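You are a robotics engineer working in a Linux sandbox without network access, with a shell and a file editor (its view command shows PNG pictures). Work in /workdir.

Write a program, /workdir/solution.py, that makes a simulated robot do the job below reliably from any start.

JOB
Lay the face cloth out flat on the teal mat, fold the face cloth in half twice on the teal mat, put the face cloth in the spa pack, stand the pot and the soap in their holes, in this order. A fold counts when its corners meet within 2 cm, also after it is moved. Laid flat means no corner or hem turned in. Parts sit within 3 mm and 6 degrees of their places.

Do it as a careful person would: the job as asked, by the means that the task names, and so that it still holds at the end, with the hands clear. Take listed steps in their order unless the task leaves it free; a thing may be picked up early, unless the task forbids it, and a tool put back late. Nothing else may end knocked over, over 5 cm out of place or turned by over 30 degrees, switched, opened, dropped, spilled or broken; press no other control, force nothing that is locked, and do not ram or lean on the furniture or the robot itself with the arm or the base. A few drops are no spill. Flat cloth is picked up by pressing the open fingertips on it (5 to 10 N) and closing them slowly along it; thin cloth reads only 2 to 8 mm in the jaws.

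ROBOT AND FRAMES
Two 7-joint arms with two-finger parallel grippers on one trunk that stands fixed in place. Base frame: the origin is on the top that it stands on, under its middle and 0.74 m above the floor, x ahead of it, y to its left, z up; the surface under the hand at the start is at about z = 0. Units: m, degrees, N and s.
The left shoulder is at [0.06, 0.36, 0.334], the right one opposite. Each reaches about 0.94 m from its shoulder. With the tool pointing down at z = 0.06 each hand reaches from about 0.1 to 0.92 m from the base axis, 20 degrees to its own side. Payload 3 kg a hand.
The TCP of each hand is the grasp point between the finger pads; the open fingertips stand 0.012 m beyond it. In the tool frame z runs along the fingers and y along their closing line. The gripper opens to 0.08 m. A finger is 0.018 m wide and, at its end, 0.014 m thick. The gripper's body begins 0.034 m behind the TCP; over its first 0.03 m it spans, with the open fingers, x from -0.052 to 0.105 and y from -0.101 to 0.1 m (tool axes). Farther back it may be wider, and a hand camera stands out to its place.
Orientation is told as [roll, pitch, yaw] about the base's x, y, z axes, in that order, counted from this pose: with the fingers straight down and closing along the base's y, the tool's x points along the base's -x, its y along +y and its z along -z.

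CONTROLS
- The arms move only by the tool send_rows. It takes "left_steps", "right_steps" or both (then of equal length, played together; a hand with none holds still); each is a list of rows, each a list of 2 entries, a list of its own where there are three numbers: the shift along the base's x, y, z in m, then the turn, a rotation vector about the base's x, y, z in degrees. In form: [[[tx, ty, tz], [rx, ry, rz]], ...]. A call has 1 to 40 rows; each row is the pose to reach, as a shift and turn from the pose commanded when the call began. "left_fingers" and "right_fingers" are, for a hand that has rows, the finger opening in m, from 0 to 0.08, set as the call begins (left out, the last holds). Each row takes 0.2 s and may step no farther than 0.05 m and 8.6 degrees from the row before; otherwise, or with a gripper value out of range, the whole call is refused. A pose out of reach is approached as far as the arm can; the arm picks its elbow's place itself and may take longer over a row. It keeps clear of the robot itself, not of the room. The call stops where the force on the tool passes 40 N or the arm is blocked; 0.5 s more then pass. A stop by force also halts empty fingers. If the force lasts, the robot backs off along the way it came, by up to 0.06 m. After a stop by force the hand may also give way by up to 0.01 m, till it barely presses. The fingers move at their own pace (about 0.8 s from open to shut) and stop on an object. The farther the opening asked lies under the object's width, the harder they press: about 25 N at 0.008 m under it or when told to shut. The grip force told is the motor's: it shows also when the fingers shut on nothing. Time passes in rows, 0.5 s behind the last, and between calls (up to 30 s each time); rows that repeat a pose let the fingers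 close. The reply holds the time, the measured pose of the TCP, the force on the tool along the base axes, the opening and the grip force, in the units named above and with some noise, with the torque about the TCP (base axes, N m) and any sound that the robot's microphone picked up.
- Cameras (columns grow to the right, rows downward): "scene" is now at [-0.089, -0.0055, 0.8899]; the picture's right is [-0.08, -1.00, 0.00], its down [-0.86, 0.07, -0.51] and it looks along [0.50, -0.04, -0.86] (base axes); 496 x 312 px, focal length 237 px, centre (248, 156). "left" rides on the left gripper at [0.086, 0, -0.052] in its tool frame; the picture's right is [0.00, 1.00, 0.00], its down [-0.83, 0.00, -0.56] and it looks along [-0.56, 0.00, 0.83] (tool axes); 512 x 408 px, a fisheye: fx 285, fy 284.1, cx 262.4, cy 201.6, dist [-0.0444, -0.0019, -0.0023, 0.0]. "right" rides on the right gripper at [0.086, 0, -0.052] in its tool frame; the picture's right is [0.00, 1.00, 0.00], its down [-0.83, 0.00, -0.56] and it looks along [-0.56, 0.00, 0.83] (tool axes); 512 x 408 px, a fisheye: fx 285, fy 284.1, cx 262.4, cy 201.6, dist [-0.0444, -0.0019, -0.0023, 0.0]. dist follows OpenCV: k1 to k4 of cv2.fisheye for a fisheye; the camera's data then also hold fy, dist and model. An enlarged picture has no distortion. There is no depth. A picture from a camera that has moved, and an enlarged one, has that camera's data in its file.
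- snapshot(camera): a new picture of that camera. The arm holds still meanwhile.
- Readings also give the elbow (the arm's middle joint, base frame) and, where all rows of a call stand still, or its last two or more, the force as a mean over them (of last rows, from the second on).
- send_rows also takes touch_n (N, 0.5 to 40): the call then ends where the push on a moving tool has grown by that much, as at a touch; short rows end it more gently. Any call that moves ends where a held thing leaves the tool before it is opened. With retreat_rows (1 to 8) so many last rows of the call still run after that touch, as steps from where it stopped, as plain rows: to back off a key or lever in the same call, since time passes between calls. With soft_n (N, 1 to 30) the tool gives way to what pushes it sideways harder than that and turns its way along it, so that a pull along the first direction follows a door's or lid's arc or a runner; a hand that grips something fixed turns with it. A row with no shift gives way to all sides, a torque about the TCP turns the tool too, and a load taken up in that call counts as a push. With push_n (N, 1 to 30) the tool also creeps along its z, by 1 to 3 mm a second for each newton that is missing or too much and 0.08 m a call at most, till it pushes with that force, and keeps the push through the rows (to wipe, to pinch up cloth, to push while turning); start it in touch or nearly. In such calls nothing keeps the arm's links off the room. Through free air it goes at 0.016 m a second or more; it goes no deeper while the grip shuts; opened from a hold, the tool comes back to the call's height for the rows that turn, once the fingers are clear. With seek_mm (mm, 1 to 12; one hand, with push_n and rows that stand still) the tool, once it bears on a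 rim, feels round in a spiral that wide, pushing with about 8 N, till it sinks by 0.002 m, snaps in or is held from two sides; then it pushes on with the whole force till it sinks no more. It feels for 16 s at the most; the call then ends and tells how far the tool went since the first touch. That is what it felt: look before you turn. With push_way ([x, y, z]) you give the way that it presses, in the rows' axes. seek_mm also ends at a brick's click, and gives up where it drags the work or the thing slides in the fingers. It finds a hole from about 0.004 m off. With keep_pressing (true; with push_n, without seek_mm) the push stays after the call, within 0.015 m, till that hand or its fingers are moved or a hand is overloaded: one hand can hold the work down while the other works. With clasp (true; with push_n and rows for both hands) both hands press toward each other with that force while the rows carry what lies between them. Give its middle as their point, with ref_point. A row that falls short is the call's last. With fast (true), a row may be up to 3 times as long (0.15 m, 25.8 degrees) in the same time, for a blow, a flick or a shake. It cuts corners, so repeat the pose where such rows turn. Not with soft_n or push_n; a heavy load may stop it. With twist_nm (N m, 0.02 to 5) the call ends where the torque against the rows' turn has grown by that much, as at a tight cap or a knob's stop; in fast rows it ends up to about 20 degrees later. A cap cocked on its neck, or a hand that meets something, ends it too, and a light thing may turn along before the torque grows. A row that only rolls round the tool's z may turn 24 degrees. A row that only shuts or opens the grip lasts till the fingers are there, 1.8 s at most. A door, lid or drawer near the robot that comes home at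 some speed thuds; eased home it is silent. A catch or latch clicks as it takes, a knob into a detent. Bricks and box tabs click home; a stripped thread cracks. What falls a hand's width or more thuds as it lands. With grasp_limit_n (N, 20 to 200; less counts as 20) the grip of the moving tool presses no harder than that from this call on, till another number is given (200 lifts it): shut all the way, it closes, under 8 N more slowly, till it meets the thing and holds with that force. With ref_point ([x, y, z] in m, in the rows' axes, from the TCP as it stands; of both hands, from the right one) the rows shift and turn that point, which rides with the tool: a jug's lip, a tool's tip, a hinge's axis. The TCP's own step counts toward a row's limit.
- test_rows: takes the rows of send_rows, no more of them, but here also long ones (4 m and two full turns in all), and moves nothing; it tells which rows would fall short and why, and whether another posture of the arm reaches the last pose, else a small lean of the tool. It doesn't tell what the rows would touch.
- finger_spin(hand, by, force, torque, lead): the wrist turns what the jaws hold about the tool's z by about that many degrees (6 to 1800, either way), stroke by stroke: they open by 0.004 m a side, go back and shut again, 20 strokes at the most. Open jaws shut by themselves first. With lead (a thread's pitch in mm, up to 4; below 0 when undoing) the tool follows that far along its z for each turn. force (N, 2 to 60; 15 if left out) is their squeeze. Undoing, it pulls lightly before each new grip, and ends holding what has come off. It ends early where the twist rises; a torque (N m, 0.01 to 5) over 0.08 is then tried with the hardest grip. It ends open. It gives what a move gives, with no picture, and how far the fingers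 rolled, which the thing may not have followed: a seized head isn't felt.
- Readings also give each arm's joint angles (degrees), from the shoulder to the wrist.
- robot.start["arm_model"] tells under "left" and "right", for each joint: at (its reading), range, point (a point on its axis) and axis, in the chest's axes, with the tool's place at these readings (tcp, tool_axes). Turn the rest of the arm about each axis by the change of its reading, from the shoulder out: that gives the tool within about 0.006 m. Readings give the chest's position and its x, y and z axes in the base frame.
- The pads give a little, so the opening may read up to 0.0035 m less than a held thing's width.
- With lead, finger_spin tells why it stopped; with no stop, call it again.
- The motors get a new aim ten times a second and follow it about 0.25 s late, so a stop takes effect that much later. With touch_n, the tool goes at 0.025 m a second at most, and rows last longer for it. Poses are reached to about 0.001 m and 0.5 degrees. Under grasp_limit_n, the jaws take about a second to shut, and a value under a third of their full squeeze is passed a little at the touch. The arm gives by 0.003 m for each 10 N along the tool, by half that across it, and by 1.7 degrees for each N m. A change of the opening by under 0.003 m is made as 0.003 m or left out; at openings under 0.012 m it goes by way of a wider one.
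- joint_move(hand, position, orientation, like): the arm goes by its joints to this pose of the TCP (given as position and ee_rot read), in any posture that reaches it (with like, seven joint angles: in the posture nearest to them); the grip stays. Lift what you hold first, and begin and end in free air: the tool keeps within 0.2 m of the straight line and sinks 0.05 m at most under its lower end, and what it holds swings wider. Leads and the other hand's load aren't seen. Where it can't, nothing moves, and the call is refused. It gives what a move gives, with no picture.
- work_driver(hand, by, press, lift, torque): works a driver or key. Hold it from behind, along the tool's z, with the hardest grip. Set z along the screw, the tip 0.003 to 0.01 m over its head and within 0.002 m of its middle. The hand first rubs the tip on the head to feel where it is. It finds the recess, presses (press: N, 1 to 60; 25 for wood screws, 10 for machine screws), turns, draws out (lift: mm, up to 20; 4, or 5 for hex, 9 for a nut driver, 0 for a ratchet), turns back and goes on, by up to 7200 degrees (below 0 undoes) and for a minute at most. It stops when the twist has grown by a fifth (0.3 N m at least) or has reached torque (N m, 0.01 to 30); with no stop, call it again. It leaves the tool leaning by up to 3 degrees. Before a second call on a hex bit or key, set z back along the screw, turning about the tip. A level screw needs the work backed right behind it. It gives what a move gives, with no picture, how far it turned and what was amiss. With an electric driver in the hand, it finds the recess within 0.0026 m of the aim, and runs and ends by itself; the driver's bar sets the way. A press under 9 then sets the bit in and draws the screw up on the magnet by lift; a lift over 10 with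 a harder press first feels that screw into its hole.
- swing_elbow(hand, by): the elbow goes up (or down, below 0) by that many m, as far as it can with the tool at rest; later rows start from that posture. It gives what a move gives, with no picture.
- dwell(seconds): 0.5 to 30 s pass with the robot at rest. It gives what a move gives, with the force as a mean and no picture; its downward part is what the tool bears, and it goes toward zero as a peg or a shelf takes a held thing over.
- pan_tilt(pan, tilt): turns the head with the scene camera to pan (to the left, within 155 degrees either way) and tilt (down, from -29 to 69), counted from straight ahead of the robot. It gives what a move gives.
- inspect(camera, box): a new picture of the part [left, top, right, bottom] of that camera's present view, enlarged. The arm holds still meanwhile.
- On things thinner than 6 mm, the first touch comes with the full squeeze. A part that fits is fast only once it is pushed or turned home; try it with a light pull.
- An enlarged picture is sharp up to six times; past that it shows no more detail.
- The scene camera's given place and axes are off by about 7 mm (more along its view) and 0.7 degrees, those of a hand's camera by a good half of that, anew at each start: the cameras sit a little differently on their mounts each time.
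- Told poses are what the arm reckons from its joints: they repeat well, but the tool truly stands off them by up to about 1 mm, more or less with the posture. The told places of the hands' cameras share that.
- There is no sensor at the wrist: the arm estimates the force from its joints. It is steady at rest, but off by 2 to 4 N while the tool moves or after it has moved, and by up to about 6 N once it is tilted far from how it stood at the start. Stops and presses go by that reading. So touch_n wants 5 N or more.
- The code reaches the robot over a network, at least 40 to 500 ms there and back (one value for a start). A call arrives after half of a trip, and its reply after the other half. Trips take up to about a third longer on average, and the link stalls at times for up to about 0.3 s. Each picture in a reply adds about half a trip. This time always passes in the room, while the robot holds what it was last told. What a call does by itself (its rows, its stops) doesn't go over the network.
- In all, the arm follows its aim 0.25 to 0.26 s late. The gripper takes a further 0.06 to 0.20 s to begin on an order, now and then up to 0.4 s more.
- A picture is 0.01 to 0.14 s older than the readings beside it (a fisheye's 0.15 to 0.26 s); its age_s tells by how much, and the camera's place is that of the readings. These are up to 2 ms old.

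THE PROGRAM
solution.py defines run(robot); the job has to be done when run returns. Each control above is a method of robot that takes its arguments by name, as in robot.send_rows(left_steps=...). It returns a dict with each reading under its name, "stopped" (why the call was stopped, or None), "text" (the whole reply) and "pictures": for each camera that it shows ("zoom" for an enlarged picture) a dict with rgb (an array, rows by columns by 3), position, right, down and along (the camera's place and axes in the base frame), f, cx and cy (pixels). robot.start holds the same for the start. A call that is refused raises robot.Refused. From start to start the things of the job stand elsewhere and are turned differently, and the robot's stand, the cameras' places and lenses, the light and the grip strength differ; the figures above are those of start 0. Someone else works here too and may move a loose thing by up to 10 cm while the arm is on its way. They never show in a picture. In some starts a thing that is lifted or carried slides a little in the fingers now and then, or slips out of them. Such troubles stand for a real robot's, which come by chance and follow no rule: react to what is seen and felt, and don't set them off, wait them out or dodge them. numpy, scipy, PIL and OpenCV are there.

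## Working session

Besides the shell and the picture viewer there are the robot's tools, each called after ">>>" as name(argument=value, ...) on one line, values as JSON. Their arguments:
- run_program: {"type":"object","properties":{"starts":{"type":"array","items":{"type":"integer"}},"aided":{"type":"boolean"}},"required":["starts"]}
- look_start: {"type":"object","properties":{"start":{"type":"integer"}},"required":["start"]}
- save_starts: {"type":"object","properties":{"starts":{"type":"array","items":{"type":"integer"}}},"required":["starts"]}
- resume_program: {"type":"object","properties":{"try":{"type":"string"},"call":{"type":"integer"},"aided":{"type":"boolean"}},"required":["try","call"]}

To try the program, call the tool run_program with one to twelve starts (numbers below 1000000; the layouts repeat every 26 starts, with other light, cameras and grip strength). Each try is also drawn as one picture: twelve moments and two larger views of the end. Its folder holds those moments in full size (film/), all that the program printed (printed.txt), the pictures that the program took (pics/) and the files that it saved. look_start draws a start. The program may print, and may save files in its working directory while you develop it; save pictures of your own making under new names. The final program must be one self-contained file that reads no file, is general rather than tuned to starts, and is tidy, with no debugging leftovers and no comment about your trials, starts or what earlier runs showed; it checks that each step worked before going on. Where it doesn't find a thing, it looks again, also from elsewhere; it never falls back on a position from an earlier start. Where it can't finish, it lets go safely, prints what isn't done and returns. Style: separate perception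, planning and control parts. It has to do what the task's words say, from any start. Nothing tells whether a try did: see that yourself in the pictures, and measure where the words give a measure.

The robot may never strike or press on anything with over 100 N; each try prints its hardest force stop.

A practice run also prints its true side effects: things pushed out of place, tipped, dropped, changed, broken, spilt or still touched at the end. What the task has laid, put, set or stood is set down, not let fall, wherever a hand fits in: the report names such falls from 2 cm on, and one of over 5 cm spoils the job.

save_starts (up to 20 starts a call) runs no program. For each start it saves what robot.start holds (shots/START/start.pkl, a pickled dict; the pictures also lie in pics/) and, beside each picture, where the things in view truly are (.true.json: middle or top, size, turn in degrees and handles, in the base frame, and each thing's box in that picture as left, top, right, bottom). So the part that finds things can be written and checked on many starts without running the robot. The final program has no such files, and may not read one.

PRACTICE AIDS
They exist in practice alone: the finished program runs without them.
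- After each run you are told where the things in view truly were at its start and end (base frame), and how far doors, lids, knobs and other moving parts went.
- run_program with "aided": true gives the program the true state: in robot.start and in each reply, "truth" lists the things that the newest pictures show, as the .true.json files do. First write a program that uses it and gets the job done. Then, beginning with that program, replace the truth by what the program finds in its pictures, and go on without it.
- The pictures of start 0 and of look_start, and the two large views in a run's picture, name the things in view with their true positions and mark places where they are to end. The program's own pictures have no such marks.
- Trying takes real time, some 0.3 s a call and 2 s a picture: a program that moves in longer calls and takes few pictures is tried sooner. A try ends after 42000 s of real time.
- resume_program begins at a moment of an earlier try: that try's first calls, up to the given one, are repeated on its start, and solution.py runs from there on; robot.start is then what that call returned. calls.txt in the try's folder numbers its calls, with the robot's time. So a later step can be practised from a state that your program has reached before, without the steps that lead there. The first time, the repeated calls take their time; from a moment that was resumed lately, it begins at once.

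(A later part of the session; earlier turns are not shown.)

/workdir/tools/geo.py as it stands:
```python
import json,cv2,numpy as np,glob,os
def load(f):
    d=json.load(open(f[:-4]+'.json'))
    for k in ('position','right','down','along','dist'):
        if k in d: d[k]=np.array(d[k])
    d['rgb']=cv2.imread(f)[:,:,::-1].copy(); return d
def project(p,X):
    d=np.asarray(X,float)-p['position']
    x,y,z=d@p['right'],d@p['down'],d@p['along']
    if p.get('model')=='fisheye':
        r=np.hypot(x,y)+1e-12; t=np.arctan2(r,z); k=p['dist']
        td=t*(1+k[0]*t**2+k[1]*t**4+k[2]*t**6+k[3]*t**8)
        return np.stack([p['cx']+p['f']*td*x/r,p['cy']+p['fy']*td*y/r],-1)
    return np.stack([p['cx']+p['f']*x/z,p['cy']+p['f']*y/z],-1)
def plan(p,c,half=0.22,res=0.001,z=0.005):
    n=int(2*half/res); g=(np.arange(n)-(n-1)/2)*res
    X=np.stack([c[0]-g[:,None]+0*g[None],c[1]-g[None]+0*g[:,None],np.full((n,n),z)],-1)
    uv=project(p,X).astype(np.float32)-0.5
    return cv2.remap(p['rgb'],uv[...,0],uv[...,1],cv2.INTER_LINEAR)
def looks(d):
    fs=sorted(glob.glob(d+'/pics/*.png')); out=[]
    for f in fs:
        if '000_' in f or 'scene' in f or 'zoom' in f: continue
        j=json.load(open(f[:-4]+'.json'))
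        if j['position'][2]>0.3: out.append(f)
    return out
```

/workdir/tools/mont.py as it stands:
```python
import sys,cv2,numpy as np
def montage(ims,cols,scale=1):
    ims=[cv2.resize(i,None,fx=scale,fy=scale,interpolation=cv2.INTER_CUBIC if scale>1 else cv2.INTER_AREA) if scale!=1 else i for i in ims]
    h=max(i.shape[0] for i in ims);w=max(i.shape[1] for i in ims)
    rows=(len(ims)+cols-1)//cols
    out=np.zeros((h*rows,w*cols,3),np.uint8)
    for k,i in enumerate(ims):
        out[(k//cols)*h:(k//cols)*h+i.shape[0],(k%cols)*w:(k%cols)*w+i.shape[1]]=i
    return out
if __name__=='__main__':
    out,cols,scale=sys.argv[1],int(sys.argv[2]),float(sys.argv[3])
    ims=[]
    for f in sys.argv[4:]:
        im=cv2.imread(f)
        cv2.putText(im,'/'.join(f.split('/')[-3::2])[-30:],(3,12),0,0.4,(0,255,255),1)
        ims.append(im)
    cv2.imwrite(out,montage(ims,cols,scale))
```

```bash
cd /workdir; cat src/parts/a_head.py src/parts/b_see.py
```

```text
"""Lay the face cloth flat, fold it twice, put it in the spa pack, then stand the pot and the soap in it."""
import itertools
from dataclasses import dataclass, field, replace
from functools import cached_property

import cv2
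import numpy as np
from scipy.ndimage import gaussian_filter1d, map_coordinates, maximum_filter1d
from scipy.optimize import least_squares
from scipy.spatial.transform import Rotation

# Sizes of the things, in metres. The first of two lengths runs along the thing's heading.
MAT = 0.39
CLOTH = 0.30
LAYER = 0.006
TRAY, TRAY_RIM = (0.19, 0.21), 0.04
PACK, PACK_RIM = (0.286, 0.212), 0.035
BAY = (-0.038, 0.0)
INSERT_TOP, HOLE_FLOOR = 0.022, 0.008
LID = 0.009

HANDS = ('left', 'right')
SHOULDER = {'left': np.array([0.06, 0.36]), 'right': np.array([0.06, -0.36])}
WORKSPACE = ((0.12, 0.74), (-0.62, 0.72))


class Setback(Exception):
    """A step did not come off."""


# ======================================================================================
# Plane geometry
# ======================================================================================

def unit(degrees):
    return np.array([np.cos(np.radians(degrees)), np.sin(np.radians(degrees))])


def heading(vector):
    return float(np.degrees(np.arctan2(vector[1], vector[0])))


def length(vector):
    return float(np.linalg.norm(vector))


def direction(vector):
    return np.asarray(vector, float) / max(length(vector), 1e-9)


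def left_of(vector):
    return np.array([-vector[1], vector[0]])


def nearest_turn(angle, target, period=360):
    """The angle, changed by whole periods to lie nearest to the target."""
    return target + (angle - target + period / 2) % period - period / 2


def raised(points, z):
    points = np.asarray(points, float)
    return np.concatenate([points, np.broadcast_to(z, points.shape[:-1])[..., None]], -1)


@dataclass(frozen=True)
class Frame:
    """Where a thing stands, how it is turned, and the height of its foot."""
    centre: np.ndarray
    yaw: float = 0.0
    z: float = 0.0

    @property
    def axes(self):
        return np.array([unit(self.yaw), unit(self.yaw + 90)])

    def world(self, local):
        return self.centre + np.asarray(local, float) @ self.axes

    def local(self, world):
        return (np.asarray(world, float) - self.centre) @ self.axes.T


def box_corners(size):
    return np.array([(1, 1), (-1, 1), (-1, -1), (1, -1)]) * np.asarray(size) / 2


def box_outline(size, at=(0, 0), margin=0.003, step=0.003):
    """Points along the sides of a rectangle, and their outward normals."""
    points, normals = [], []
    corners = box_corners(size) + at
    for a, b in zip(corners, np.roll(corners, -1, 0)):
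        along = np.arange(margin, length(b - a) - margin + 1e-9, step)
        points += [a + direction(b - a) * s for s in along]
        normals += [-left_of(direction(b - a))] * len(along)
    return np.array(points), np.array(normals)


def round_outline(diameter, at=(0, 0)):
    normals = np.array([unit(angle) for angle in range(0, 360, 6)])
    return normals * diameter / 2 + at, normals


def enclosing_box(points):
    """The smallest rectangle round the points, as a frame along its longer side, and its size."""
    centre, size, angle = cv2.minAreaRect(np.asarray(points, np.float32) * 1000)
    if size[0] < size[1]:
        size, angle = size[::-1], angle + 90
    return Frame(np.array(centre) / 1000, angle), np.array(size) / 1000


@dataclass(frozen=True)
class Part:
    """A thing that is to stand in a hole of the pack."""
    name: str
    colour: str
    size: tuple
    height: float
    hole: tuple
    hole_size: tuple

    @property
    def is_round(self):
        return self.size[0] == self.size[1]

    def outline(self):
        return round_outline(self.size[0]) if self.is_round else box_outline(self.size, step=0.002)

    def hole_outline(self):
        if self.is_round:
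            return round_outline(self.hole_size[0], self.hole)
        return box_outline(self.hole_size, self.hole, step=0.002)


POT = Part('pot', 'blue', (0.035, 0.035), 0.032, (0.1033, -0.0516), (0.039, 0.039))
SOAP = Part('soap', 'yellow', (0.033, 0.085), 0.027, (0.1033, 0.036), (0.037, 0.089))


# ======================================================================================
# Perception
# ======================================================================================

@dataclass
class Camera:
    """What has been learnt about a camera: its colour cast and its shift and turn on its mount."""
    cast: np.ndarray = None
    mount: np.ndarray = field(default_factory=lambda: np.zeros(6))


class Grid:
    """A level raster over the table; columns run along x and rows along y."""

    def __init__(self, xs, ys, cell):
        self.cell = cell
        self.xy = np.stack(np.meshgrid(np.arange(*xs, cell), np.arange(*ys, cell)), -1)

    @classmethod
    def around(cls, centre, half, cell):
        return cls(centre[0] + np.array([-half, half]), centre[1] + np.array([-half, half]), cell)

    def world(self, pixels):
        return self.xy[0, 0] + np.asarray(pixels, float) * self.cell

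    def blobs(self, mask, least_area):
        """The outlines (counter-clockwise) and areas of the mask's patches, the largest first."""
        contours = cv2.findContours(mask.astype(np.uint8), cv2.RETR_EXTERNAL, cv2.CHAIN_APPROX_NONE)[0]
        found = [(self.world(c[::-1, 0]), cv2.contourArea(c) * self.cell ** 2) for c in contours]
        return sorted((blob for blob in found if blob[1] >= least_area), key=lambda blob: -blob[1])


TABLE = Grid(*WORKSPACE, 0.002)


class View:
    """One picture, with the means to look up what it shows at points of the base frame."""

    def __init__(self, picture, camera, wrist=None):
        self.picture, self.camera, self.wrist = picture, camera, wrist
        self.rgb = np.asarray(picture['rgb'], np.float32)
        if camera.cast is None:
            camera.cast = self.colour_cast()

    def pose(self, mount=None):
        """The camera's place and its axes (as rows), put right for how it sits on its mount."""
        mount = self.camera.mount if mount is None else mount
        place = np.array(self.picture['position'], float)
        axes = np.array([self.picture[name] for name in ('right', 'down', 'along')], float)
        if self.wrist is None:
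            return place, axes
        return place + self.wrist.apply(mount[:3]), Rotation.from_rotvec(self.wrist.apply(mount[3:])).apply(axes)

    @property
    def place(self):
        return self.pose()[0]

    def project(self, points):
        place, axes = self.pose()
        x, y, z = np.moveaxis((points - place) @ axes.T, -1, 0)
        lens = self.picture
        if lens.get('model') == 'fisheye':
            radius = np.hypot(x, y) + 1e-12
            angle = np.arctan2(radius, z)
            scale = angle * (1 + sum(k * angle ** (2 * i + 2) for i, k in enumerate(lens['dist']))) / radius
        else:
            scale = 1 / np.maximum(z, 1e-6)
        return np.stack([lens['cx'] + lens['f'] * x * scale, lens['cy'] + lens.get('fy', lens['f']) * y * scale], -1)

    def sees(self, points):
        """Which points lie in the picture and clear of the hand's own fingers."""
        pixels = self.project(points)
        seen = ((pixels > 2) & (pixels < np.array(self.rgb.shape[1::-1]) - 2)).all(-1)
        if self.wrist is not None:
            rays = (points - self.place) @ self.wrist.as_matrix()
            seen &= rays[..., 0] < -1.15 * rays[..., 2]
            if self.picture.get('model') == 'fisheye':
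                seen &= np.linalg.norm(pixels - (self.picture['cx'], self.picture['cy']), axis=-1) < 270
        return seen

    def sample(self, image, points):
        pixels = self.project(points) - 0.5
        return map_coordinates(image, [pixels[..., 1], pixels[..., 0]], order=1, mode='nearest')

    @cached_property
    def logs(self):
        return np.log(cv2.GaussianBlur(self.rgb, (0, 0), 0.7) + 8)

    def colour_cast(self):
        """The tint of the grey table top."""
        points = raised(TABLE.xy[::4, ::4].reshape(-1, 2), 0)
        points = points[self.sees(points)]
        logs = np.stack([self.sample(self.logs[..., i], points) for i in range(3)], -1)
        tints = (logs[:, [0, 2]] - logs[:, [1]])[(logs[:, 1] > np.log(70)) & (logs.max(1) < np.log(255))]
        cast = np.zeros(2)
        for radius in (0.2, 0.12, 0.06):
            near = tints[np.linalg.norm(tints - cast, axis=1) < radius]
            cast = np.median(near, 0) if len(near) else cast
        return cast

    @cached_property
    def light(self):
        return self.logs.mean(-1)

    @cached_property
    def red(self):
        return self.logs[..., 0] - self.logs[..., 1] - self.camera.cast[0]

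    @cached_property
    def blue(self):
        return self.logs[..., 2] - self.logs[..., 1] - self.camera.cast[1]

    def shows(self, colour, points):
        """Which points show the given colour."""
        red, blue = self.sample(self.red, points), self.sample(self.blue, points)
        tests = {
            'pink': lambda: (red > 0.14) & (blue > -0.12),
            'teal': lambda: (red < -0.16) & (blue > -0.08),
            'green': lambda: (red < -0.04) & (blue < -0.13),
            'yellow': lambda: (red > 0.05) & (blue < -0.4),
            'blue': lambda: (blue > 0.15) & (blue + red > 0.05),
            'grey': lambda: np.hypot(red, blue) < 0.1,
        }
        return tests[colour]()

    def mask(self, colour, grid, z):
        points = raised(grid.xy, z)
        return self.shows(colour, points) & self.sees(points)

    def steps(self, image, points, normals, reach):
        """How far along each level normal the image falls off most steeply, and by how much."""
        offsets = np.linspace(-reach, reach, 41)
        profiles = self.sample(image, points[:, None] + offsets[None, :, None] * raised(normals, 0)[:, None])
        pixel = np.median(np.linalg.norm(points - self.place, axis=1)) / self.picture['f']
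        spread = max(0.8 * pixel / (offsets[1] - offsets[0]), 1.0)
        fall = -gaussian_filter1d(profiles, spread, axis=1, order=1, mode='nearest')
        rows, best = np.arange(len(points)), fall[:, 1:-1].argmax(1) + 1
        before, peak, after = fall[rows, best - 1], fall[rows, best], fall[rows, best + 1]
        fraction = np.clip(0.5 * (before - after) / np.minimum(before - 2 * peak + after, -1e-9), -1, 1)
        strength = np.where((peak >= before) & (peak >= after), peak * spread * 2.5, 0)
        return offsets[best] + fraction * (offsets[1] - offsets[0]), strength


def tidy(mask, opening=3, closing=3):
    mask = cv2.morphologyEx(mask.astype(np.uint8), cv2.MORPH_OPEN, np.ones((opening, opening), np.uint8))
    return cv2.morphologyEx(mask, cv2.MORPH_CLOSE, np.ones((closing, closing), np.uint8))


# ---- the mat, and the hand cameras by it ----

def find_mat(view):
    for outline, area in TABLE.blobs(tidy(view.mask('teal', TABLE, 0), 5), 0.5 * MAT ** 2):
        frame, size = enclosing_box(outline)
        if np.abs(size - MAT).max() < 0.04:
            return Frame(frame.centre, nearest_turn(frame.yaw, 0, 90))
    return None


def mat_edge_rays(view, mat, reach):
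    """Rays to the mat's edge in the camera's axes, and the edge's normals in the mat's axes."""
    local, normals = box_outline((MAT, MAT), margin=0.012, step=0.006)
    points, outward = raised(mat.world(local), 0), normals @ mat.axes
    offsets, strength = view.steps(-view.logs[..., 0], points, outward, reach)
    points = points + raised(outward * offsets[:, None], 0)
    aside = raised(outward * 0.005, 0)
    good = (strength > 0.15) & view.sees(points + aside) & view.shows('teal', points - aside)
    good &= view.shows('grey', points + aside)
    place, axes = view.pose()
    return (points[good] - place) @ axes.T, normals[good]


def calibrate(views, mat):
    """Fit the mat's place and the cameras' seats to the mat's edges; the cameras are updated."""
    cameras = list({id(view.camera): view.camera for view in views}.values())
    slots = [3 + 6 * [id(camera) for camera in cameras].index(id(view.camera)) for view in views]
    doubt = np.tile([0.004] * 3 + [0.007] * 3, len(cameras))
    state = np.concatenate([mat.centre, [np.radians(mat.yaw)], *[camera.mount for camera in cameras]])
    for reach in (0.02, 0.006, 0.003):
        edges = [mat_edge_rays(view, mat, reach) for view in views]

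        def misfit(state):
            frame, misses = Frame(state[:2], np.degrees(state[2])), []
            for view, slot, (rays, normals) in zip(views, slots, edges):
                place, axes = view.pose(state[slot:slot + 6])
                rays = rays @ axes
                hits = place[:2] - rays[:, :2] * place[2] / rays[:, 2:]
                misses.append(((frame.local(hits) * normals).sum(1) - MAT / 2) / 0.0006)
            return np.concatenate(misses + [state[3:] / doubt])

        state = least_squares(misfit, state, loss='soft_l1' if reach > 0.01 else 'cauchy', x_scale=0.005).x
        mat = Frame(state[:2], np.degrees(state[2]))
        for view, slot in zip(views, slots):
            view.camera.mount = state[slot:slot + 6]
    misses = misfit(state)[:-len(doubt)]
    return mat if np.sum(np.abs(misses) < 2) > 40 * len(views) else None


# ---- rigid things ----

@dataclass
class Edge:
    """The outline of a block or a hole between two heights; its image is high inside and low outside."""
    outline: tuple
    low: float
    high: float
    image: callable
    hollow: bool = False

    def trace(self, view, frame, reach):
        """The outline's points that the view shows: where they belong, their normals, and the rays' ends."""
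        local, normals = self.outline
        points, outward = frame.world(local), normals @ frame.axes
        wall_shows = (((view.place[:2] - points) * outward).sum(1) > 0) != self.hollow
        points = raised(points, frame.z + np.where(wall_shows, self.low, self.high))
        offsets, strength = view.steps(self.image(view), points, outward, reach)
        found = strength > max(0.08, 0.3 * np.percentile(strength, 75))
        ends = points[found] + raised(outward * offsets[:, None], 0)[found]
        towards = view.place - ends
        return local[found], normals[found], ends[:, :2], towards[:, :2] / towards[:, 2:]


def fit_frame(views, frame, edge, reaches, turn=True, lift=False):
    """Move the frame till the edge matches the pictures; gives it and the share of the edge that fits."""
    for reach in reaches:
        local, normals, ends, slopes = map(np.concatenate, zip(*[edge.trace(view, frame, reach) for view in views]))
        if len(local) < 12:
            return frame, 0.0

        def moved(change):
            return Frame(frame.centre + change[:2], frame.yaw + turn * change[2] * 1000, frame.z + lift * change[3])

        def misfit(change):
            seen = moved(change).local(ends + slopes * lift * change[3])
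            return np.append(((seen - local) * normals).sum(1) - change[4], change[2:] * (0.01, 0.05, 1 + 3 * lift))

        fit = least_squares(misfit, np.zeros(5), loss='cauchy', f_scale=reach / 5, x_scale=0.001)
        frame = moved(fit.x)
    return frame, float(np.sum(np.abs(fit.fun[:-3]) < 0.0012) / (len(views) * len(edge.outline[0])))


def match_rim(grid, image, size, yaws):
    """The frame in which a rectangle's outline covers the highest mean of the image, and that mean."""
    half = int(length(size) / 2 / grid.cell) + 2
    image = np.pad(image.astype(np.float32), half)
    outline = box_outline(size, margin=0.012, step=grid.cell)[0]
    best = (None, -np.inf)
    for yaw in yaws:
        stencil = np.zeros((2 * half + 1,) * 2, np.float32)
        columns, rows = np.rint(Frame(np.zeros(2), yaw).world(outline) / grid.cell + half).astype(int).T
        stencil[rows, columns] = 1
        _, score, _, spot = cv2.minMaxLoc(cv2.matchTemplate(image, stencil / stencil.sum(), cv2.TM_CCORR))
        if score > best[1]:
            best = (Frame(grid.world(spot), float(yaw)), score)
    return best


def find_tray(view, near):
    """The tray by its bright rim, headed to the left."""
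    grid = Grid.around(near, 0.24, 0.002)
    points = raised(grid.xy, TRAY_RIM - 0.001)
    light = cv2.GaussianBlur(view.sample(view.light, points), (0, 0), 0.8)
    ridge = np.minimum(cv2.morphologyEx(light, cv2.MORPH_TOPHAT, np.ones((7, 7), np.uint8)), 0.2) * view.sees(points)
    frame, score = match_rim(grid, ridge, np.array(TRAY) - 0.004, np.arange(0, 180, 1.5))
    return frame if score > 0.07 else None


def find_pack(view):
    """The pack by its green walls, headed towards its end with the holes."""
    green = view.mask('green', TABLE, PACK_RIM - 0.004).astype(np.float32)
    frame, score = match_rim(TABLE, cv2.GaussianBlur(green, (0, 0), 1.5), np.array(PACK) - 0.005, range(0, 180, 3))
    if score < 0.3:
        return None
    end = np.array([(x, y) for x in (0.075, 0.128) for y in np.linspace(-0.08, 0.08, 17)])
    teal = [view.shows('teal', raised(frame.world(end * sign), INSERT_TOP)).mean() for sign in (1, -1)]
    return Frame(frame.centre, frame.yaw + 180 * (teal[1] > teal[0])) if max(teal) > 0.25 else None


def hole_edge(part):
    return Edge(part.hole_outline(), HOLE_FLOOR, INSERT_TOP, lambda view: view.light, hollow=True)


def fit_pack(view, pack):
    """The pack's frame from a picture taken above it."""
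    rim = Edge(box_outline(PACK, margin=0.01), 0, PACK_RIM, lambda view: -view.blue)
    pack, share = fit_frame([view], pack, rim, (0.012, 0.005, 0.003))
    return pack if share > 0.4 else None


def fit_hole(view, pack, part):
    """The pack's frame, put right so that the part's hole lies where a close picture shows it."""
    pack, share = fit_frame([view], pack, hole_edge(part), (0.007, 0.003, 0.002), turn=not part.is_round)
    return pack if share > 0.6 else None


def spot_part(view, part, z):
    """The part's rough frame, from the patches of its colour taken to lie at that height."""
    mask = view.mask(part.colour, TABLE, z)
    spread = cv2.dilate(mask.astype(np.uint8), np.ones((int(0.7 * max(part.size) / TABLE.cell),) * 2, np.uint8))
    count, labels = cv2.connectedComponents(spread)
    patches = sorted((TABLE.xy[mask & (labels == label)] for label in range(1, count)), key=len, reverse=True)
    for patch in patches:
        frame, size = enclosing_box(patch)
        if len(patch) * TABLE.cell ** 2 > 0.15 * np.prod(part.size) and size[0] < max(part.size) + 0.05:
            return Frame(frame.centre, frame.yaw - 90, z - part.height)
    return None


def fit_part(views, part, frame, lift=False):
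    """The frame of the upright part, and the share of its outline that fits."""
    if part.is_round:
        edge = Edge(part.outline(), part.height - LID, part.height, lambda view: view.blue - 0.5 * view.light)
    else:
        edge = Edge(part.outline(), 0, part.height, lambda view: -view.blue)
    return fit_frame(views, frame, edge, (0.009, 0.005, 0.003, 0.002), not part.is_round, lift)
```

```bash
cd /workdir; cat src/parts/c_cloth.py; cat tools/off.py tools/dry.py
```

```text
# ---- the cloth ----

@dataclass
class Corner:
    point: np.ndarray
    angle: float
    index: int


class Outline:
    """The cloth's outline from above: evenly spaced points, counter-clockwise."""
    STEP = 0.001

    def __init__(self, points, area):
        ring = gaussian_filter1d(points, 1.5, axis=0, mode='wrap')
        ring = np.vstack([ring, ring[:1]])
        way = np.concatenate([[0], np.cumsum(np.linalg.norm(np.diff(ring, axis=0), axis=1))])
        self.points = np.stack([np.interp(np.arange(0, way[-1], self.STEP), way, ring[:, i]) for i in (0, 1)], 1)
        self.area = area
        self.box, self.size = enclosing_box(self.points)

    def stretch(self, first, last):
        return self.points[np.arange(first, last + 1) % len(self.points)]

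    def between(self, a, b):
        return self.stretch(a.index, a.index + (b.index - a.index) % len(self.points))

    def line(self, first, last):
        points = self.stretch(first, last)
        along = np.linalg.svd(points - points.mean(0))[2][0]
        return points.mean(0), along * np.sign(along @ (points[-1] - points[0]))

    @cached_property
    def corners(self):
        """The sharp outward bends, each where the lines of its two hems cross."""
        ahead = np.roll(self.points, -22, 0) - self.points
        behind = self.points - np.roll(self.points, 22, 0)
        bend = (np.degrees(np.arctan2(*ahead.T[::-1]) - np.arctan2(*behind.T[::-1])) + 150) % 360 - 150
        peaks = (bend > 40) & (bend >= maximum_filter1d(bend, 51, mode='wrap'))
        corners = []
        for i in np.flatnonzero(peaks):
            (p, into), (q, out) = self.line(i - 30, i - 6), self.line(i + 6, i + 30)
            crossing = p + into * np.linalg.lstsq(np.stack([into, -out], 1), q - p, rcond=None)[0][0]
            point = crossing if length(crossing - self.points[i]) < 0.006 else self.points[i]
            corners.append(Corner(point, 180 - (heading(out) - heading(into)) % 360, i))
        return corners

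    def bulge(self, a, b):
        """How far the outline strays from the straight line between two corners."""
        return float(np.abs((self.between(a, b) - a.point) @ left_of(direction(b.point - a.point))).max())

    def ripple(self, a, b):
        """The size of the worst small kink in the hem between two corners."""
        hem = self.between(a, b)[8:-8] @ left_of(direction(b.point - a.point))
        return float(np.abs(hem - gaussian_filter1d(hem, 10, mode='nearest'))[8:-8].max()) if len(hem) > 30 else 0.0

    def reach(self, point, way, width=0.009):
        """How far the cloth extends from the point along a direction, within a lane of that half-width."""
        lane = self.points[np.abs((self.points - point) @ left_of(way)) < width]
        along = (lane - point) @ way
        return float(np.median(along[along > along.max() - 0.012])) if len(lane) else 0.0


def find_cloth(views, z, grid=TABLE):
    """The outline of what all views that see a point take for cloth there, at that height."""
    points = raised(grid.xy, z)
    seen = np.array([view.sees(points) for view in views])
    pink = np.array([view.shows('pink', points) for view in views])
    blobs = grid.blobs(tidy((pink | ~seen).all(0) & seen.any(0), 5), 0.05 * CLOTH ** 2)
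    return Outline(*blobs[0]) if blobs else None


def flat_corners(outline):
    """The four corners, counter-clockwise, if the outline is that of the whole cloth lying flat."""
    corners = sorted(outline.corners, key=lambda corner: corner.angle)[:4]
    corners.sort(key=lambda corner: corner.index)
    if len(corners) < 4 or outline.area < 0.97 * CLOTH ** 2:
        return None
    for a, b in zip(corners, corners[1:] + corners[:1]):
        if abs(length(a.point - b.point) - CLOTH) > 0.009 or abs(a.angle - 90) > 20:
            return None
        if outline.bulge(a, b) > 0.014 or outline.ripple(a, b) > 0.003:
            return None
    return np.array([corner.point for corner in corners])


@dataclass
class Stack:
    """Folded cloth. Its frame's x points from the first crease to the hems, and its y along that crease."""
    outline: Outline
    frame: Frame
    views: list
    top: float

    @classmethod
    def seen(cls, views, near, yaw, layers):
        outline = find_cloth(views, (layers - 1) * LAYER + 0.002, Grid.around(near, 0.24, 0.001))
        if outline is None:
            return None
        frame = Frame(outline.box.centre, nearest_turn(outline.box.yaw, yaw, 90))
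        return cls(outline, frame, views, layers * LAYER - 0.001)

    def extent(self, axis, sign, lane):
        """How far the cloth reaches from the middle along one of its axes, in the lane at that offset."""
        start = self.frame.centre + self.frame.axes[1 - axis] * lane
        return self.outline.reach(start, self.frame.axes[axis] * sign, 0.006)

    def ledge(self, axis, sign, lanes):
        """How far lower layers stick out from under the top one on that side, in those lanes."""
        way, aside = self.frame.axes[axis] * sign, self.frame.axes[1 - axis]
        rim = np.array([self.frame.centre + aside * lane + way * self.extent(axis, sign, lane) for lane in lanes])
        view = min(self.views, key=lambda view: length(view.place[:2] - rim.mean(0)))
        middle = raised(rim - way * 0.018, self.top)
        offsets, strength = view.steps(view.light, middle, np.tile(way, (len(rim), 1)), 0.0165)
        found = strength > 0.045
        return 0.018 - float(np.median(offsets[found])) if found.mean() > 0.5 else 0.0

"""Offline helpers: load the program's parts and saved pictures."""
import sys,glob,json,os,types,numpy as np,cv2
sys.path.insert(0,'/workdir/tools')
from geo import load
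from mont import montage
from scipy.spatial.transform import Rotation as Rot
M=types.ModuleType('M'); sys.modules['M']=M
exec(compile(''.join(open(f).read() for f in sorted(glob.glob('/workdir/src/parts/[a-y]_*.py'))),'main','exec'),M.__dict__)
CAM=np.array([[0,1,0],[-0.829,0,-0.559],[-0.559,0,0.829]]); DOWN=np.diag([-1.,1,-1])
def view(f,cams):
    p=load(f); kind=f[:-4].split('_')[-1]
    if kind in('scene','zoom'): return M.View(p,cams['scene'])
    T=np.array([p['right'],p['down'],p['along']]).T@CAM
    return M.View(p,cams[kind],Rot.from_matrix(T@DOWN))
def cams(): return {k:M.Camera() for k in('scene','left','right')}
def truth(s,n,k='centre'):
    return next((t for t in json.load(open(f'/workdir/shots/{s%26}/pics/000_scene.true.json'))['things'] if t['name']==n and k in t),None)
def plan(v,c,half,res,z):
    n=int(2*half/res); g=(np.arange(n)-(n-1)/2)*res
    X=np.stack([c[0]-g[:,None]+0*g[None],c[1]-g[None]+0*g[:,None],np.full((n,n),z)],-1)
    uv=v.project(X).astype(np.float32)-0.5
    im=cv2.remap(np.asarray(v.picture['rgb'],np.uint8),uv[...,0],uv[...,1],cv2.INTER_CUBIC)[:,:,::-1].copy()
    return im,(lambda p:(int(round((c[1]-p[1])/res+(n-1)/2)),int(round((c[0]-p[0])/res+(n-1)/2))))
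"""Dry run of solution.py against a fake robot that only follows its rows (catches python errors, refused rows)."""
import sys,os,pickle,json,runpy,copy,numpy as np
from scipy.spatial.transform import Rotation as Rot
st=sys.argv[1]
class Fake:
    class Refused(Exception): pass
    def __init__(s):
        s.start=pickle.load(open('/workdir/shots/%d/start.pkl'%(int(st)%26),'rb'))
        T=json.load(open('/workdir/shots/%d/pics/000_scene.true.json'%(int(st)%26)))['things']
        s.start['truth']=copy.deepcopy(T)
        for t in T:
            if t['name']=='face cloth': t.update(own_corners=[[.35,.14,.003],[.35,-.16,.003],[.65,-.16,.003],[.65,.14,.003]],centre=[.5,-.01,.003],lies_open=float(os.environ.get('OPEN',0.96)),top_z=0.008)
        s.s=dict(s.start,truth=T,stopped=None,text=''); s.n=0
    def send_rows(s,**k):
        s.n+=1; s.s=dict(s.s); L=set()
        for h in('left','right'):
            if h+'_steps' not in k: continue
            R=k[h+'_steps']; json.dumps(k); assert 1<=len(R)<=40; L.add(len(R)); p,q=np.zeros(3),Rot.identity()
            for a,b in R:
                b=Rot.from_rotvec(b,degrees=True); assert np.linalg.norm(a-p)<=0.05 and np.degrees((b*q.inv()).magnitude())<=8.6; p,q=np.array(a),b
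            s.s[h+'_position']=list(p+s.s[h+'_position']); s.s[h+'_ee_rot']=list((q*Rot.from_euler('xyz',s.s[h+'_ee_rot'],degrees=True)).as_euler('xyz',degrees=True))
            if h+'_fingers' in k: s.s[h+'_width']=max(k[h+'_fingers'],0.008)
        assert len(L)==1; s.s['t']+=0.2*L.pop()+0.7
        return s.s
    def __getattr__(s,n): return lambda **k: s.s
os.makedirs('/tmp/dry_start'+st,exist_ok=True); os.chdir('/tmp/dry_start'+st)
f=Fake(); runpy.run_path('/workdir/solution.py')['run'](f); print('dry ok',f.n,round(f.s['t']),file=sys.stderr)
```

```bash
cd /workdir; cat src/probe_base.py src/first.py src/common.py
```

```text
import json, pickle
import numpy as np
from scipy.spatial.transform import Rotation as Rot
DOWN = np.diag([-1.0, 1.0, -1.0])
def rot(yaw=0, pitch=0, roll=0):
    return Rot.from_euler('xyz',[roll,pitch,yaw],degrees=True)
class R:
    def __init__(s, robot):
        s.r=robot; s.last=robot.start; s.cmd={}
        for h in ('left','right'): s.sync(h)
    def sync(s,h):
        s.cmd[h]=(np.array(s.last[h+'_position']), Rot.from_euler('xyz',s.last[h+'_ee_rot'],degrees=True))
    def pos(s,h): return np.array(s.last[h+'_position'])
    def path(s, paths, fingers=None, **kw):
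        args={}
        for h,P in paths.items():
            p0,r0=s.cmd[h]
            args[h+'_steps']=[[[float(v) for v in (np.array(p)-p0)],[float(v) for v in (r*r0.inv()).as_rotvec(degrees=True)]] for p,r in P]
        for h,w in (fingers or {}).items(): args[h+'_fingers']=w
        s.last=s.r.send_rows(**args,**kw)
        for h,P in paths.items():
            if s.last['stopped'] or 'push_n' in kw or np.linalg.norm(s.pos(h)-P[-1][0])>0.005: s.sync(h)
            else: s.cmd[h]=(np.array(P[-1][0],float),P[-1][1])
        for l in s.last['text'].split('\n'):
            if not l.startswith(('t:','left_','right_','left j','right j','chest','head','truth','stops so far')) and 'changed by as much' not in l: print('   TXT',l[:160])
        return s.last
    def move(s, goals, step=0.04, fingers=None, hold=0, **kw):
        n=1
        G={}
        for h,(p,r) in goals.items():
            p0,r0=s.cmd[h]
            p=p0 if p is None else np.array(p,float); r=r0 if r is None else r
            G[h]=(p,r)
            n=max(n,int(np.ceil(np.linalg.norm(p-p0)/step)),int(np.ceil(np.degrees((r*r0.inv()).magnitude())/8)))
        paths={}
        for h,(p,r) in G.items():
            p0,r0=s.cmd[h]; rv=(r*r0.inv()).as_rotvec()
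            paths[h]=[(p0+(p-p0)*k/n,Rot.from_rotvec(rv*k/n)*r0) for k in range(1,n+1)]+[(p,r)]*hold
        N=n+hold
        for a in range(0,N,40):
            out=s.path({h:P[a:a+40] for h,P in paths.items()},fingers if a==0 else None,**kw)
            if out['stopped']: break
        return out
    def show(s,tag=''):
        L=s.last
        print(tag,'t',L['t'],*[f"|{h[0]} {L[h+'_position']} F{L[h+'_contact_force']} w{L[h+'_width']} g{L[h+'_grip_force']}" for h in ('left','right')])
def thing(rep,name,key='centre'):
    T=rep['truth']
    if isinstance(T,dict): T=T['things']
    for t in T:
        if t['name']==name and key in t: return t

def cl(r,tag=''):
    o=r.r.snapshot(camera='scene'); t=thing(o,'face cloth')
    print(tag,'cloth',t and (t['own_corners'],t['lies_open'],t['top_z']))
    return t

import sys
class Tee:
    def __init__(s): s.f=open('log.txt','w')
    def write(s,x): s.f.write(x); s.f.flush()
    def flush(s): pass
def quiet(): sys.stdout=Tee()

def unit(a): return np.array([np.cos(np.radians(a)),np.sin(np.radians(a))])
def ang(v): return np.degrees(np.arctan2(v[1],v[0]))
def yaw_of(r,h):
    y=r.cmd[h][1].as_euler('xyz',degrees=True)[2]
    c=-80 if h=='left' else 80
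    return (y-c+180)%360-180+c
def via(r,ways,step=0.045,fingers=None,**kw):
    def six(h):
        e=r.cmd[h][1].as_euler('xyz',degrees=True); return np.array([*r.cmd[h][0],yaw_of(r,h),e[1],e[0]])
    cur={h:six(h) for h in ways}
    rows={h:[] for h in ways}
    ways={h:[np.array((list(x)+[0,0])[:6],float) for x in W] for h,W in ways.items()}
    for i in range(len(next(iter(ways.values())))):
        n=1
        for h in ways:
            d=ways[h][i]-cur[h]
            n=max(n,int(np.ceil(np.linalg.norm(d[:3])/step)),int(np.ceil(np.abs(d[3:]).sum()/8.4)))
        for h in ways:
            g=ways[h][i]
            for k in range(1,n+1):
                q=cur[h]+(g-cur[h])*k/n; rows[h].append((q[:3],rot(*q[3:])))
            cur[h]=g
    N=len(next(iter(rows.values())))
    for a in range(0,N,40):
        out=r.path({h:P[a:a+40] for h,P in rows.items()},fingers if a==0 else None,**kw)
        if out['stopped']: break
    return out
def pinch(r,hands):
    still={h:(None,None) for h in hands}
    r.move(still,hold=2,push_n=8); r.show('press')
    r.move(still,push_n=8,fingers={h:0 for h in hands}); r.show('shut')
def zoom(r,tag=''):
    p=r.r.start['pictures']['scene']
    def pr(X):
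        d=np.array(X)-p['position']; z=d@p['along']; return np.array([p['cx']+p['f']*(d@p['right'])/z,p['cy']+p['f']*(d@p['down'])/z])
    c=pr([0.47,-0.03,0]); s=p['f']*0.3
    o=r.r.inspect(camera='scene',box=[int(c[0]-s*1.2),int(c[1]-s*0.75),int(c[0]+s*1.2),int(c[1]+s*0.75)]); t=thing(o,'face cloth')
    print(tag,'cloth',t and (t['own_corners'],t['lies_open'],t['top_z']))
    return t
SH={'left':np.array([0.06,0.36]),'right':np.array([0.06,-0.36])}
def truth(r):
    t=thing(r.last,'face cloth')
    if t is None:
        t=thing(r.r.snapshot(camera='scene'),'face cloth')
    return np.array(t['own_corners']),t
def rep(r,tag):
    c,t=truth(r); print(tag,'t',r.last['t'],'cloth',t['own_corners'],t['lies_open'],t['top_z']); return c,t
def here(r,h,dz=0): return (*r.cmd[h][0][:2],r.cmd[h][0][2]+dz,yaw_of(r,h))
def look(r,yc,tag):
    via(r,{'left':[(*here(r,'left')[:2],0.1,yaw_of(r,'left')),(0.5,yc+0.14,0.29,-90)],'right':[(*here(r,'right')[:2],0.1,yaw_of(r,'right')),(0.5,yc-0.14,0.29,90)]})
    r.r.snapshot(camera='left'); r.last=dict(r.last,truth=r.r.snapshot(camera='right')['truth'])
    return rep(r,tag)
def pinch_edge(r,a,b,cen,w,side=0.016,over=0.012,z=0.017):
    a=a[:2];b=b[:2]
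    if a[1]<b[1]-0.05 or (abs(a[1]-b[1])<=0.05 and a[0]>b[0]): a,b=b,a   # a: left hand
    e=(a-b)/np.linalg.norm(a-b); n=np.array([e[1],-e[0]])
    if n@(cen[:2]-a)<0: n=-n
    th=ang(e); th=th if th>-90 else th+360
    pl=a-e*side+n*(over+w/2); pr=b+e*side+n*(over+w/2)
    via(r,{'left':[(*pl,0.07,th-180),(*pl,0.035,th-180),(*pl,z,th-180)],'right':[(*pr,0.07,th),(*pr,0.035,th),(*pr,z,th)]},fingers={'left':w,'right':w}); r.show('down')
    pinch(r,['left','right'])
    return pl,pr,th,n
def pair(c,sep,th,z):
    e=unit(th); return (*(np.array(c)+e*sep/2),z,th-180),(*(np.array(c)-e*sep/2),z,th)
def go(r,L,**kw): return via(r,{'left':[x[0] for x in L],'right':[x[1] for x in L]},**kw)
def lay(r,d,yc,sep,zrel,inn=0.03):
    xe=0.5+d*(0.15-inn-0.012-(zrel-0.05)*0.5)
    go(r,[pair((xe-d*0.31,yc),sep,90,0.33)])
    go(r,[pair((xe-d*0.30,yc),sep,90,0.29),pair((xe-d*0.05,yc),sep,90,zrel+0.013),pair((xe,yc),sep,90,zrel)],step=0.035); r.show('laid'); rep(r,'held')
    go(r,[pair((xe,yc),sep,90,zrel)],fingers={'left':0.05,'right':0.05})
def sides(c): return np.round([np.linalg.norm(c[i,:2]-c[(i+1)%4,:2]) for i in range(4)],3)
def down(r,W,z=0.014,zs=0.05,fingers=None):
    """W: {hand:(x,y,yaw[,pitch,roll])}"""
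    via(r,{h:[(*w[:2],max(zs+0.03,0.08),*w[2:]),(*w[:2],zs,*w[2:])] for h,w in W.items()},fingers=fingers)
    via(r,{h:[(*w[:2],z,*w[2:])] for h,w in W.items()},touch_n=6,step=0.01); r.show('down')
def first(robot,r,st,zrel=0.075):
    tr=thing(robot.start,'face cloth tray') or {1:dict(centre=[0.292,-0.28],yaw=99),10:dict(centre=[0.337,-0.283],yaw=54)}[st%26]
    my=thing(robot.start,'teal mat','top')['top'][1]; yc=my+0.015
    ty=tr['yaw']; tc=np.array(tr['centre'][:2])
    v=unit(ty); u=unit(ty-90)
    P=lambda a,b: tc+a*u+b*v
    top=max(P(a,b)[1] for a in(-.1,.1) for b in(-.09,.09))
    need=top-(yc-0.175)
    via(r,{'right':[(0.58,-0.48,0.28,20)],'left':[(0.45,0.1,0.25,-60)]})
    if need>0.005:
        yaw=ty-180; p=P(0,0.095+0.009+0.015); dv=np.array([0.3,-1.0]) if ty<90 else -v/v[1]
        q=p-0.015*v; g=q+dv*need
        via(r,{'left':[(*p,0.08,yaw),(*p,0.028,yaw)]},fingers={'left':0.08})
        via(r,{'left':[(*q,0.028,yaw),(*g,0.028,yaw),(*(g+0.015*v),0.028,yaw),(*(g+0.015*v),0.1,yaw)]},step=0.02); r.show('pushed')
        t2=thing(robot.snapshot(camera='left'),'face cloth tray'); print('tray',tr,'need',need,'->',t2)
        ty=t2['yaw']; tc=np.array(t2['centre'][:2]); v=unit(ty); u=unit(ty-90)
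    p=P(-0.082,0.047); yaw=ty-90
    if yaw>30: yaw-=180
    yaw=ty-90
    via(r,{'left':[(*p,0.12,yaw),(*p,0.06,yaw),(*p,0.026,yaw)]},fingers={'left':0.036}); r.show()
    pinch(r,['left'])
    for w in (0.04,0.045):
        if r.last['left_width']>0.003: break
        p=P(-0.08,0.08-w/2-0.014); via(r,{'left':[here(r,'left',0.02),(*p,0.05,yaw)]},fingers={'left':w}); via(r,{'left':[(*p,0.02,yaw)]},touch_n=6,step=0.01); pinch(r,['left'])
    pc=P(0.082,0.04); d=(pc-SH['right']); d/=np.linalg.norm(d); nl=np.array([-d[1],d[0]])
    pull=max(0.06,0.19-(p-SH['right'])@nl); q=p+nl*pull
    via(r,{'left':[(*p,0.07,yaw),(*q,0.10,yaw-20)]},step=0.03); r.show('pulled %.3f'%pull)
    c,t=rep(r,'pulled')
    C=c[2][:2]; cu,cv=(C-tc)@u,(C-tc)@v
    pc=P(min(cu-0.018,0.083),min(cv-0.022,0.045)); yr=ty+90
    via(r,{'right':[(*(pc+u*0.03),0.16,yr)]},fingers={'right':0.04}); robot.snapshot(camera='right')
    via(r,{'right':[(*pc,0.07,yr),(*pc,0.028,yr)]},step=0.03); r.show()
    pinch(r,['right'])
    via(r,{'right':[(*pc,0.10,yr)]},step=0.03); r.show(); rep(r,'two')
    if min(r.last['left_width'],r.last['right_width'])<0.001: raise RuntimeError('FAIL grasp')
    a,b=r.cmd['left'][0][:2],r.cmd['right'][0][:2]; sep=np.linalg.norm(a-b); th=ang(a-b)%360; m=(a+b)/2
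    m2=m+np.array([0.03,0.04])
    go(r,[pair(m2,sep,th-15,0.22),pair(m2+[0.02,0.04],sep,max(90,th-35),0.34),pair((0.36,yc),sep,90,0.34)]); r.show('up')
    go(r,[pair((0.36,yc),0.29,90,0.34)],touch_n=6,step=0.005); r.show('stretch'); rep(r,'stretched')
    sep=np.linalg.norm(r.pos('left')-r.pos('right'))-0.004
    lay(r,1,yc,sep,zrel,0.04)
    c,t=look(r,yc,'lay1')
    return yc,c,t
def flat(robot,r,st,zrel=0.075):
    yc,c,t=first(robot,r,st,zrel); print('RES first',zrel,t['lies_open'],t['top_z'],sides(c))
    for k in range(3):
        if sides(c).min()>0.288 and t['top_z']<0.014 and t['lies_open']>0.97: return yc,c,t
        i,j=[(0,1),(2,3)][k%2]
        a,b=sorted([c[i,:2],c[j,:2]],key=lambda p:-p[1]); e=(a-b)/np.linalg.norm(a-b); n=np.array([e[1],-e[0]])
        if n@(np.array(t['centre'][:2])-a)<0: n=-n
        th=ang(e); w=0.035; inn=0.003+w/2
        pl=a-e*0.016+n*inn; pr=b+e*0.016+n*inn
        down(r,{'left':(*pl,th-180),'right':(*pr,th)},z=0.016,fingers={'left':w,'right':w}); pinch(r,['left','right'])
        sep=np.linalg.norm(pl-pr); m=(pl+pr)/2; d=-1 if n[0]>0 else 1
        go(r,[pair(m,sep,th,0.06),pair(m+n*0.15,sep,th,0.25),pair((0.5-d*0.2,yc),sep,90,0.33)]); r.show('up')
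        lay(r,d,yc,sep,0.05,inn)
        c,t=look(r,yc,'lay%d'%(k+2)); print('RES lay',t['lies_open'],t['top_z'],sides(c))
    if t['lies_open']<0.95: raise RuntimeError('not flat')
    return yc,c,t
def spread(c):
    c=c[:,:2]; return 'rel',np.round((c-c.mean(0))*1000).astype(int).tolist(),'max',round(max(np.linalg.norm(a-b) for a in c for b in c),3)
import cv2
def project(p,X):
    d=np.asarray(X,float)-p['position']
    x,y,z=d@np.array(p['right']),d@np.array(p['down']),d@np.array(p['along'])
    r=np.hypot(x,y)+1e-12; t=np.arctan2(r,z); k=p['dist']
    td=t*(1+k[0]*t**2+k[1]*t**4+k[2]*t**6+k[3]*t**8)
    return np.stack([p['cx']+p['f']*td*x/r,p['cy']+p['fy']*td*y/r],-1)
def cloth_points(p,c,z,half=0.16):
    g=np.arange(-half,half,0.001); X=np.stack([c[0]+g[:,None]+0*g[None],c[1]+g[None]+0*g[:,None],np.full((len(g),len(g)),z)],-1)
    uv=project(p,X).astype(np.float32)-0.5
    im=cv2.remap(np.asarray(p['rgb'],np.uint8),uv[...,0],uv[...,1],cv2.INTER_LINEAR).astype(float)
    m=((im[...,0]-im[...,1])>0.14*im[...,0]+3).astype(np.uint8)
    m=cv2.morphologyEx(m,cv2.MORPH_OPEN,np.ones((5,5),np.uint8))
    n,lab,st,_=cv2.connectedComponentsWithStats(m)
    if n<2: return np.array([c+[a,b] for a in np.arange(-.08,.08,.01) for b in np.arange(-.08,.08,.01)])
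    return X[lab==1+np.argmax(st[1:,4])][:,:2]
def rel(c,n):
    q=np.array([n[1],-n[0]]); d=c[:,:2]-c[:,:2].mean(0)
    return 'along %s across %s max %d'%(np.round(d@n*1000).astype(int).tolist(),np.round(d@q*1000).astype(int).tolist(),1000*max(np.linalg.norm(a-b) for a in d for b in d))
def fresh(r,cam='scene'):
    t=thing(r.last,'face cloth')
    if t is None or 1: t=thing(r.r.snapshot(camera=cam),'face cloth') or thing(r.r.snapshot(camera='scene'),'face cloth')
    return np.array(t['own_corners']),t
def stepped(r,h,w,shift,push=8):
    r.move({h:(None,None)},hold=2,push_n=push); N=int(np.ceil((w-0.014)/0.009))
    for k in range(1,N+1):
        ww=w+(0.014-w)*k/N; p=r.cmd[h][0].copy(); p[:2]+=shift*(w-0.014)/2/N
        r.move({h:(p,None)},push_n=push,fingers={h:ww})
    r.move({h:(None,None)},push_n=push,fingers={h:0}); r.show('shut')
def fold1(robot,r,yc,c,w=0.04,zr=0.028,bias=0.0,xe=0.44,roll=0):
    a=(c[0,:2]+c[3,:2])/2; b=(c[1,:2]+c[2,:2])/2; e=(a-b)/np.linalg.norm(a-b); th=ang(e); n=np.array([e[1],-e[0]])
    pl=a-e*0.018+n*bias; pr=b+e*0.018+n*bias; sep=np.linalg.norm(pl-pr); m=(pl+pr)/2
    down(r,{'left':(*pl,th-180),'right':(*pr,th)},z=0.016,fingers={'left':w,'right':w}); pinch(r,['left','right'])
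    go(r,[pair(m,sep,th,0.10),pair(m,sep,th,0.17),pair((xe+0.19,yc),sep,90,0.175)],step=0.03)
    zr+=roll*0.00085; lean=lambda p:((*p[0],0,roll),(*p[1],0,-roll))
    go(r,[pair((xe+0.16,yc),sep,90,0.15),lean(pair((xe+0.03,yc),sep,90,zr+0.015)),lean(pair((xe,yc),sep,90,zr))],step=0.025)
    go(r,[lean(pair((xe,yc),sep,90,zr))],fingers={'left':0.05,'right':0.05})
    c,t=look(r,yc,'fold1'); print('RES fold1',t['lies_open'],t['top_z'],np.round((c[0]-c[3])*1000),np.round((c[1]-c[2])*1000))
    return c,t
```

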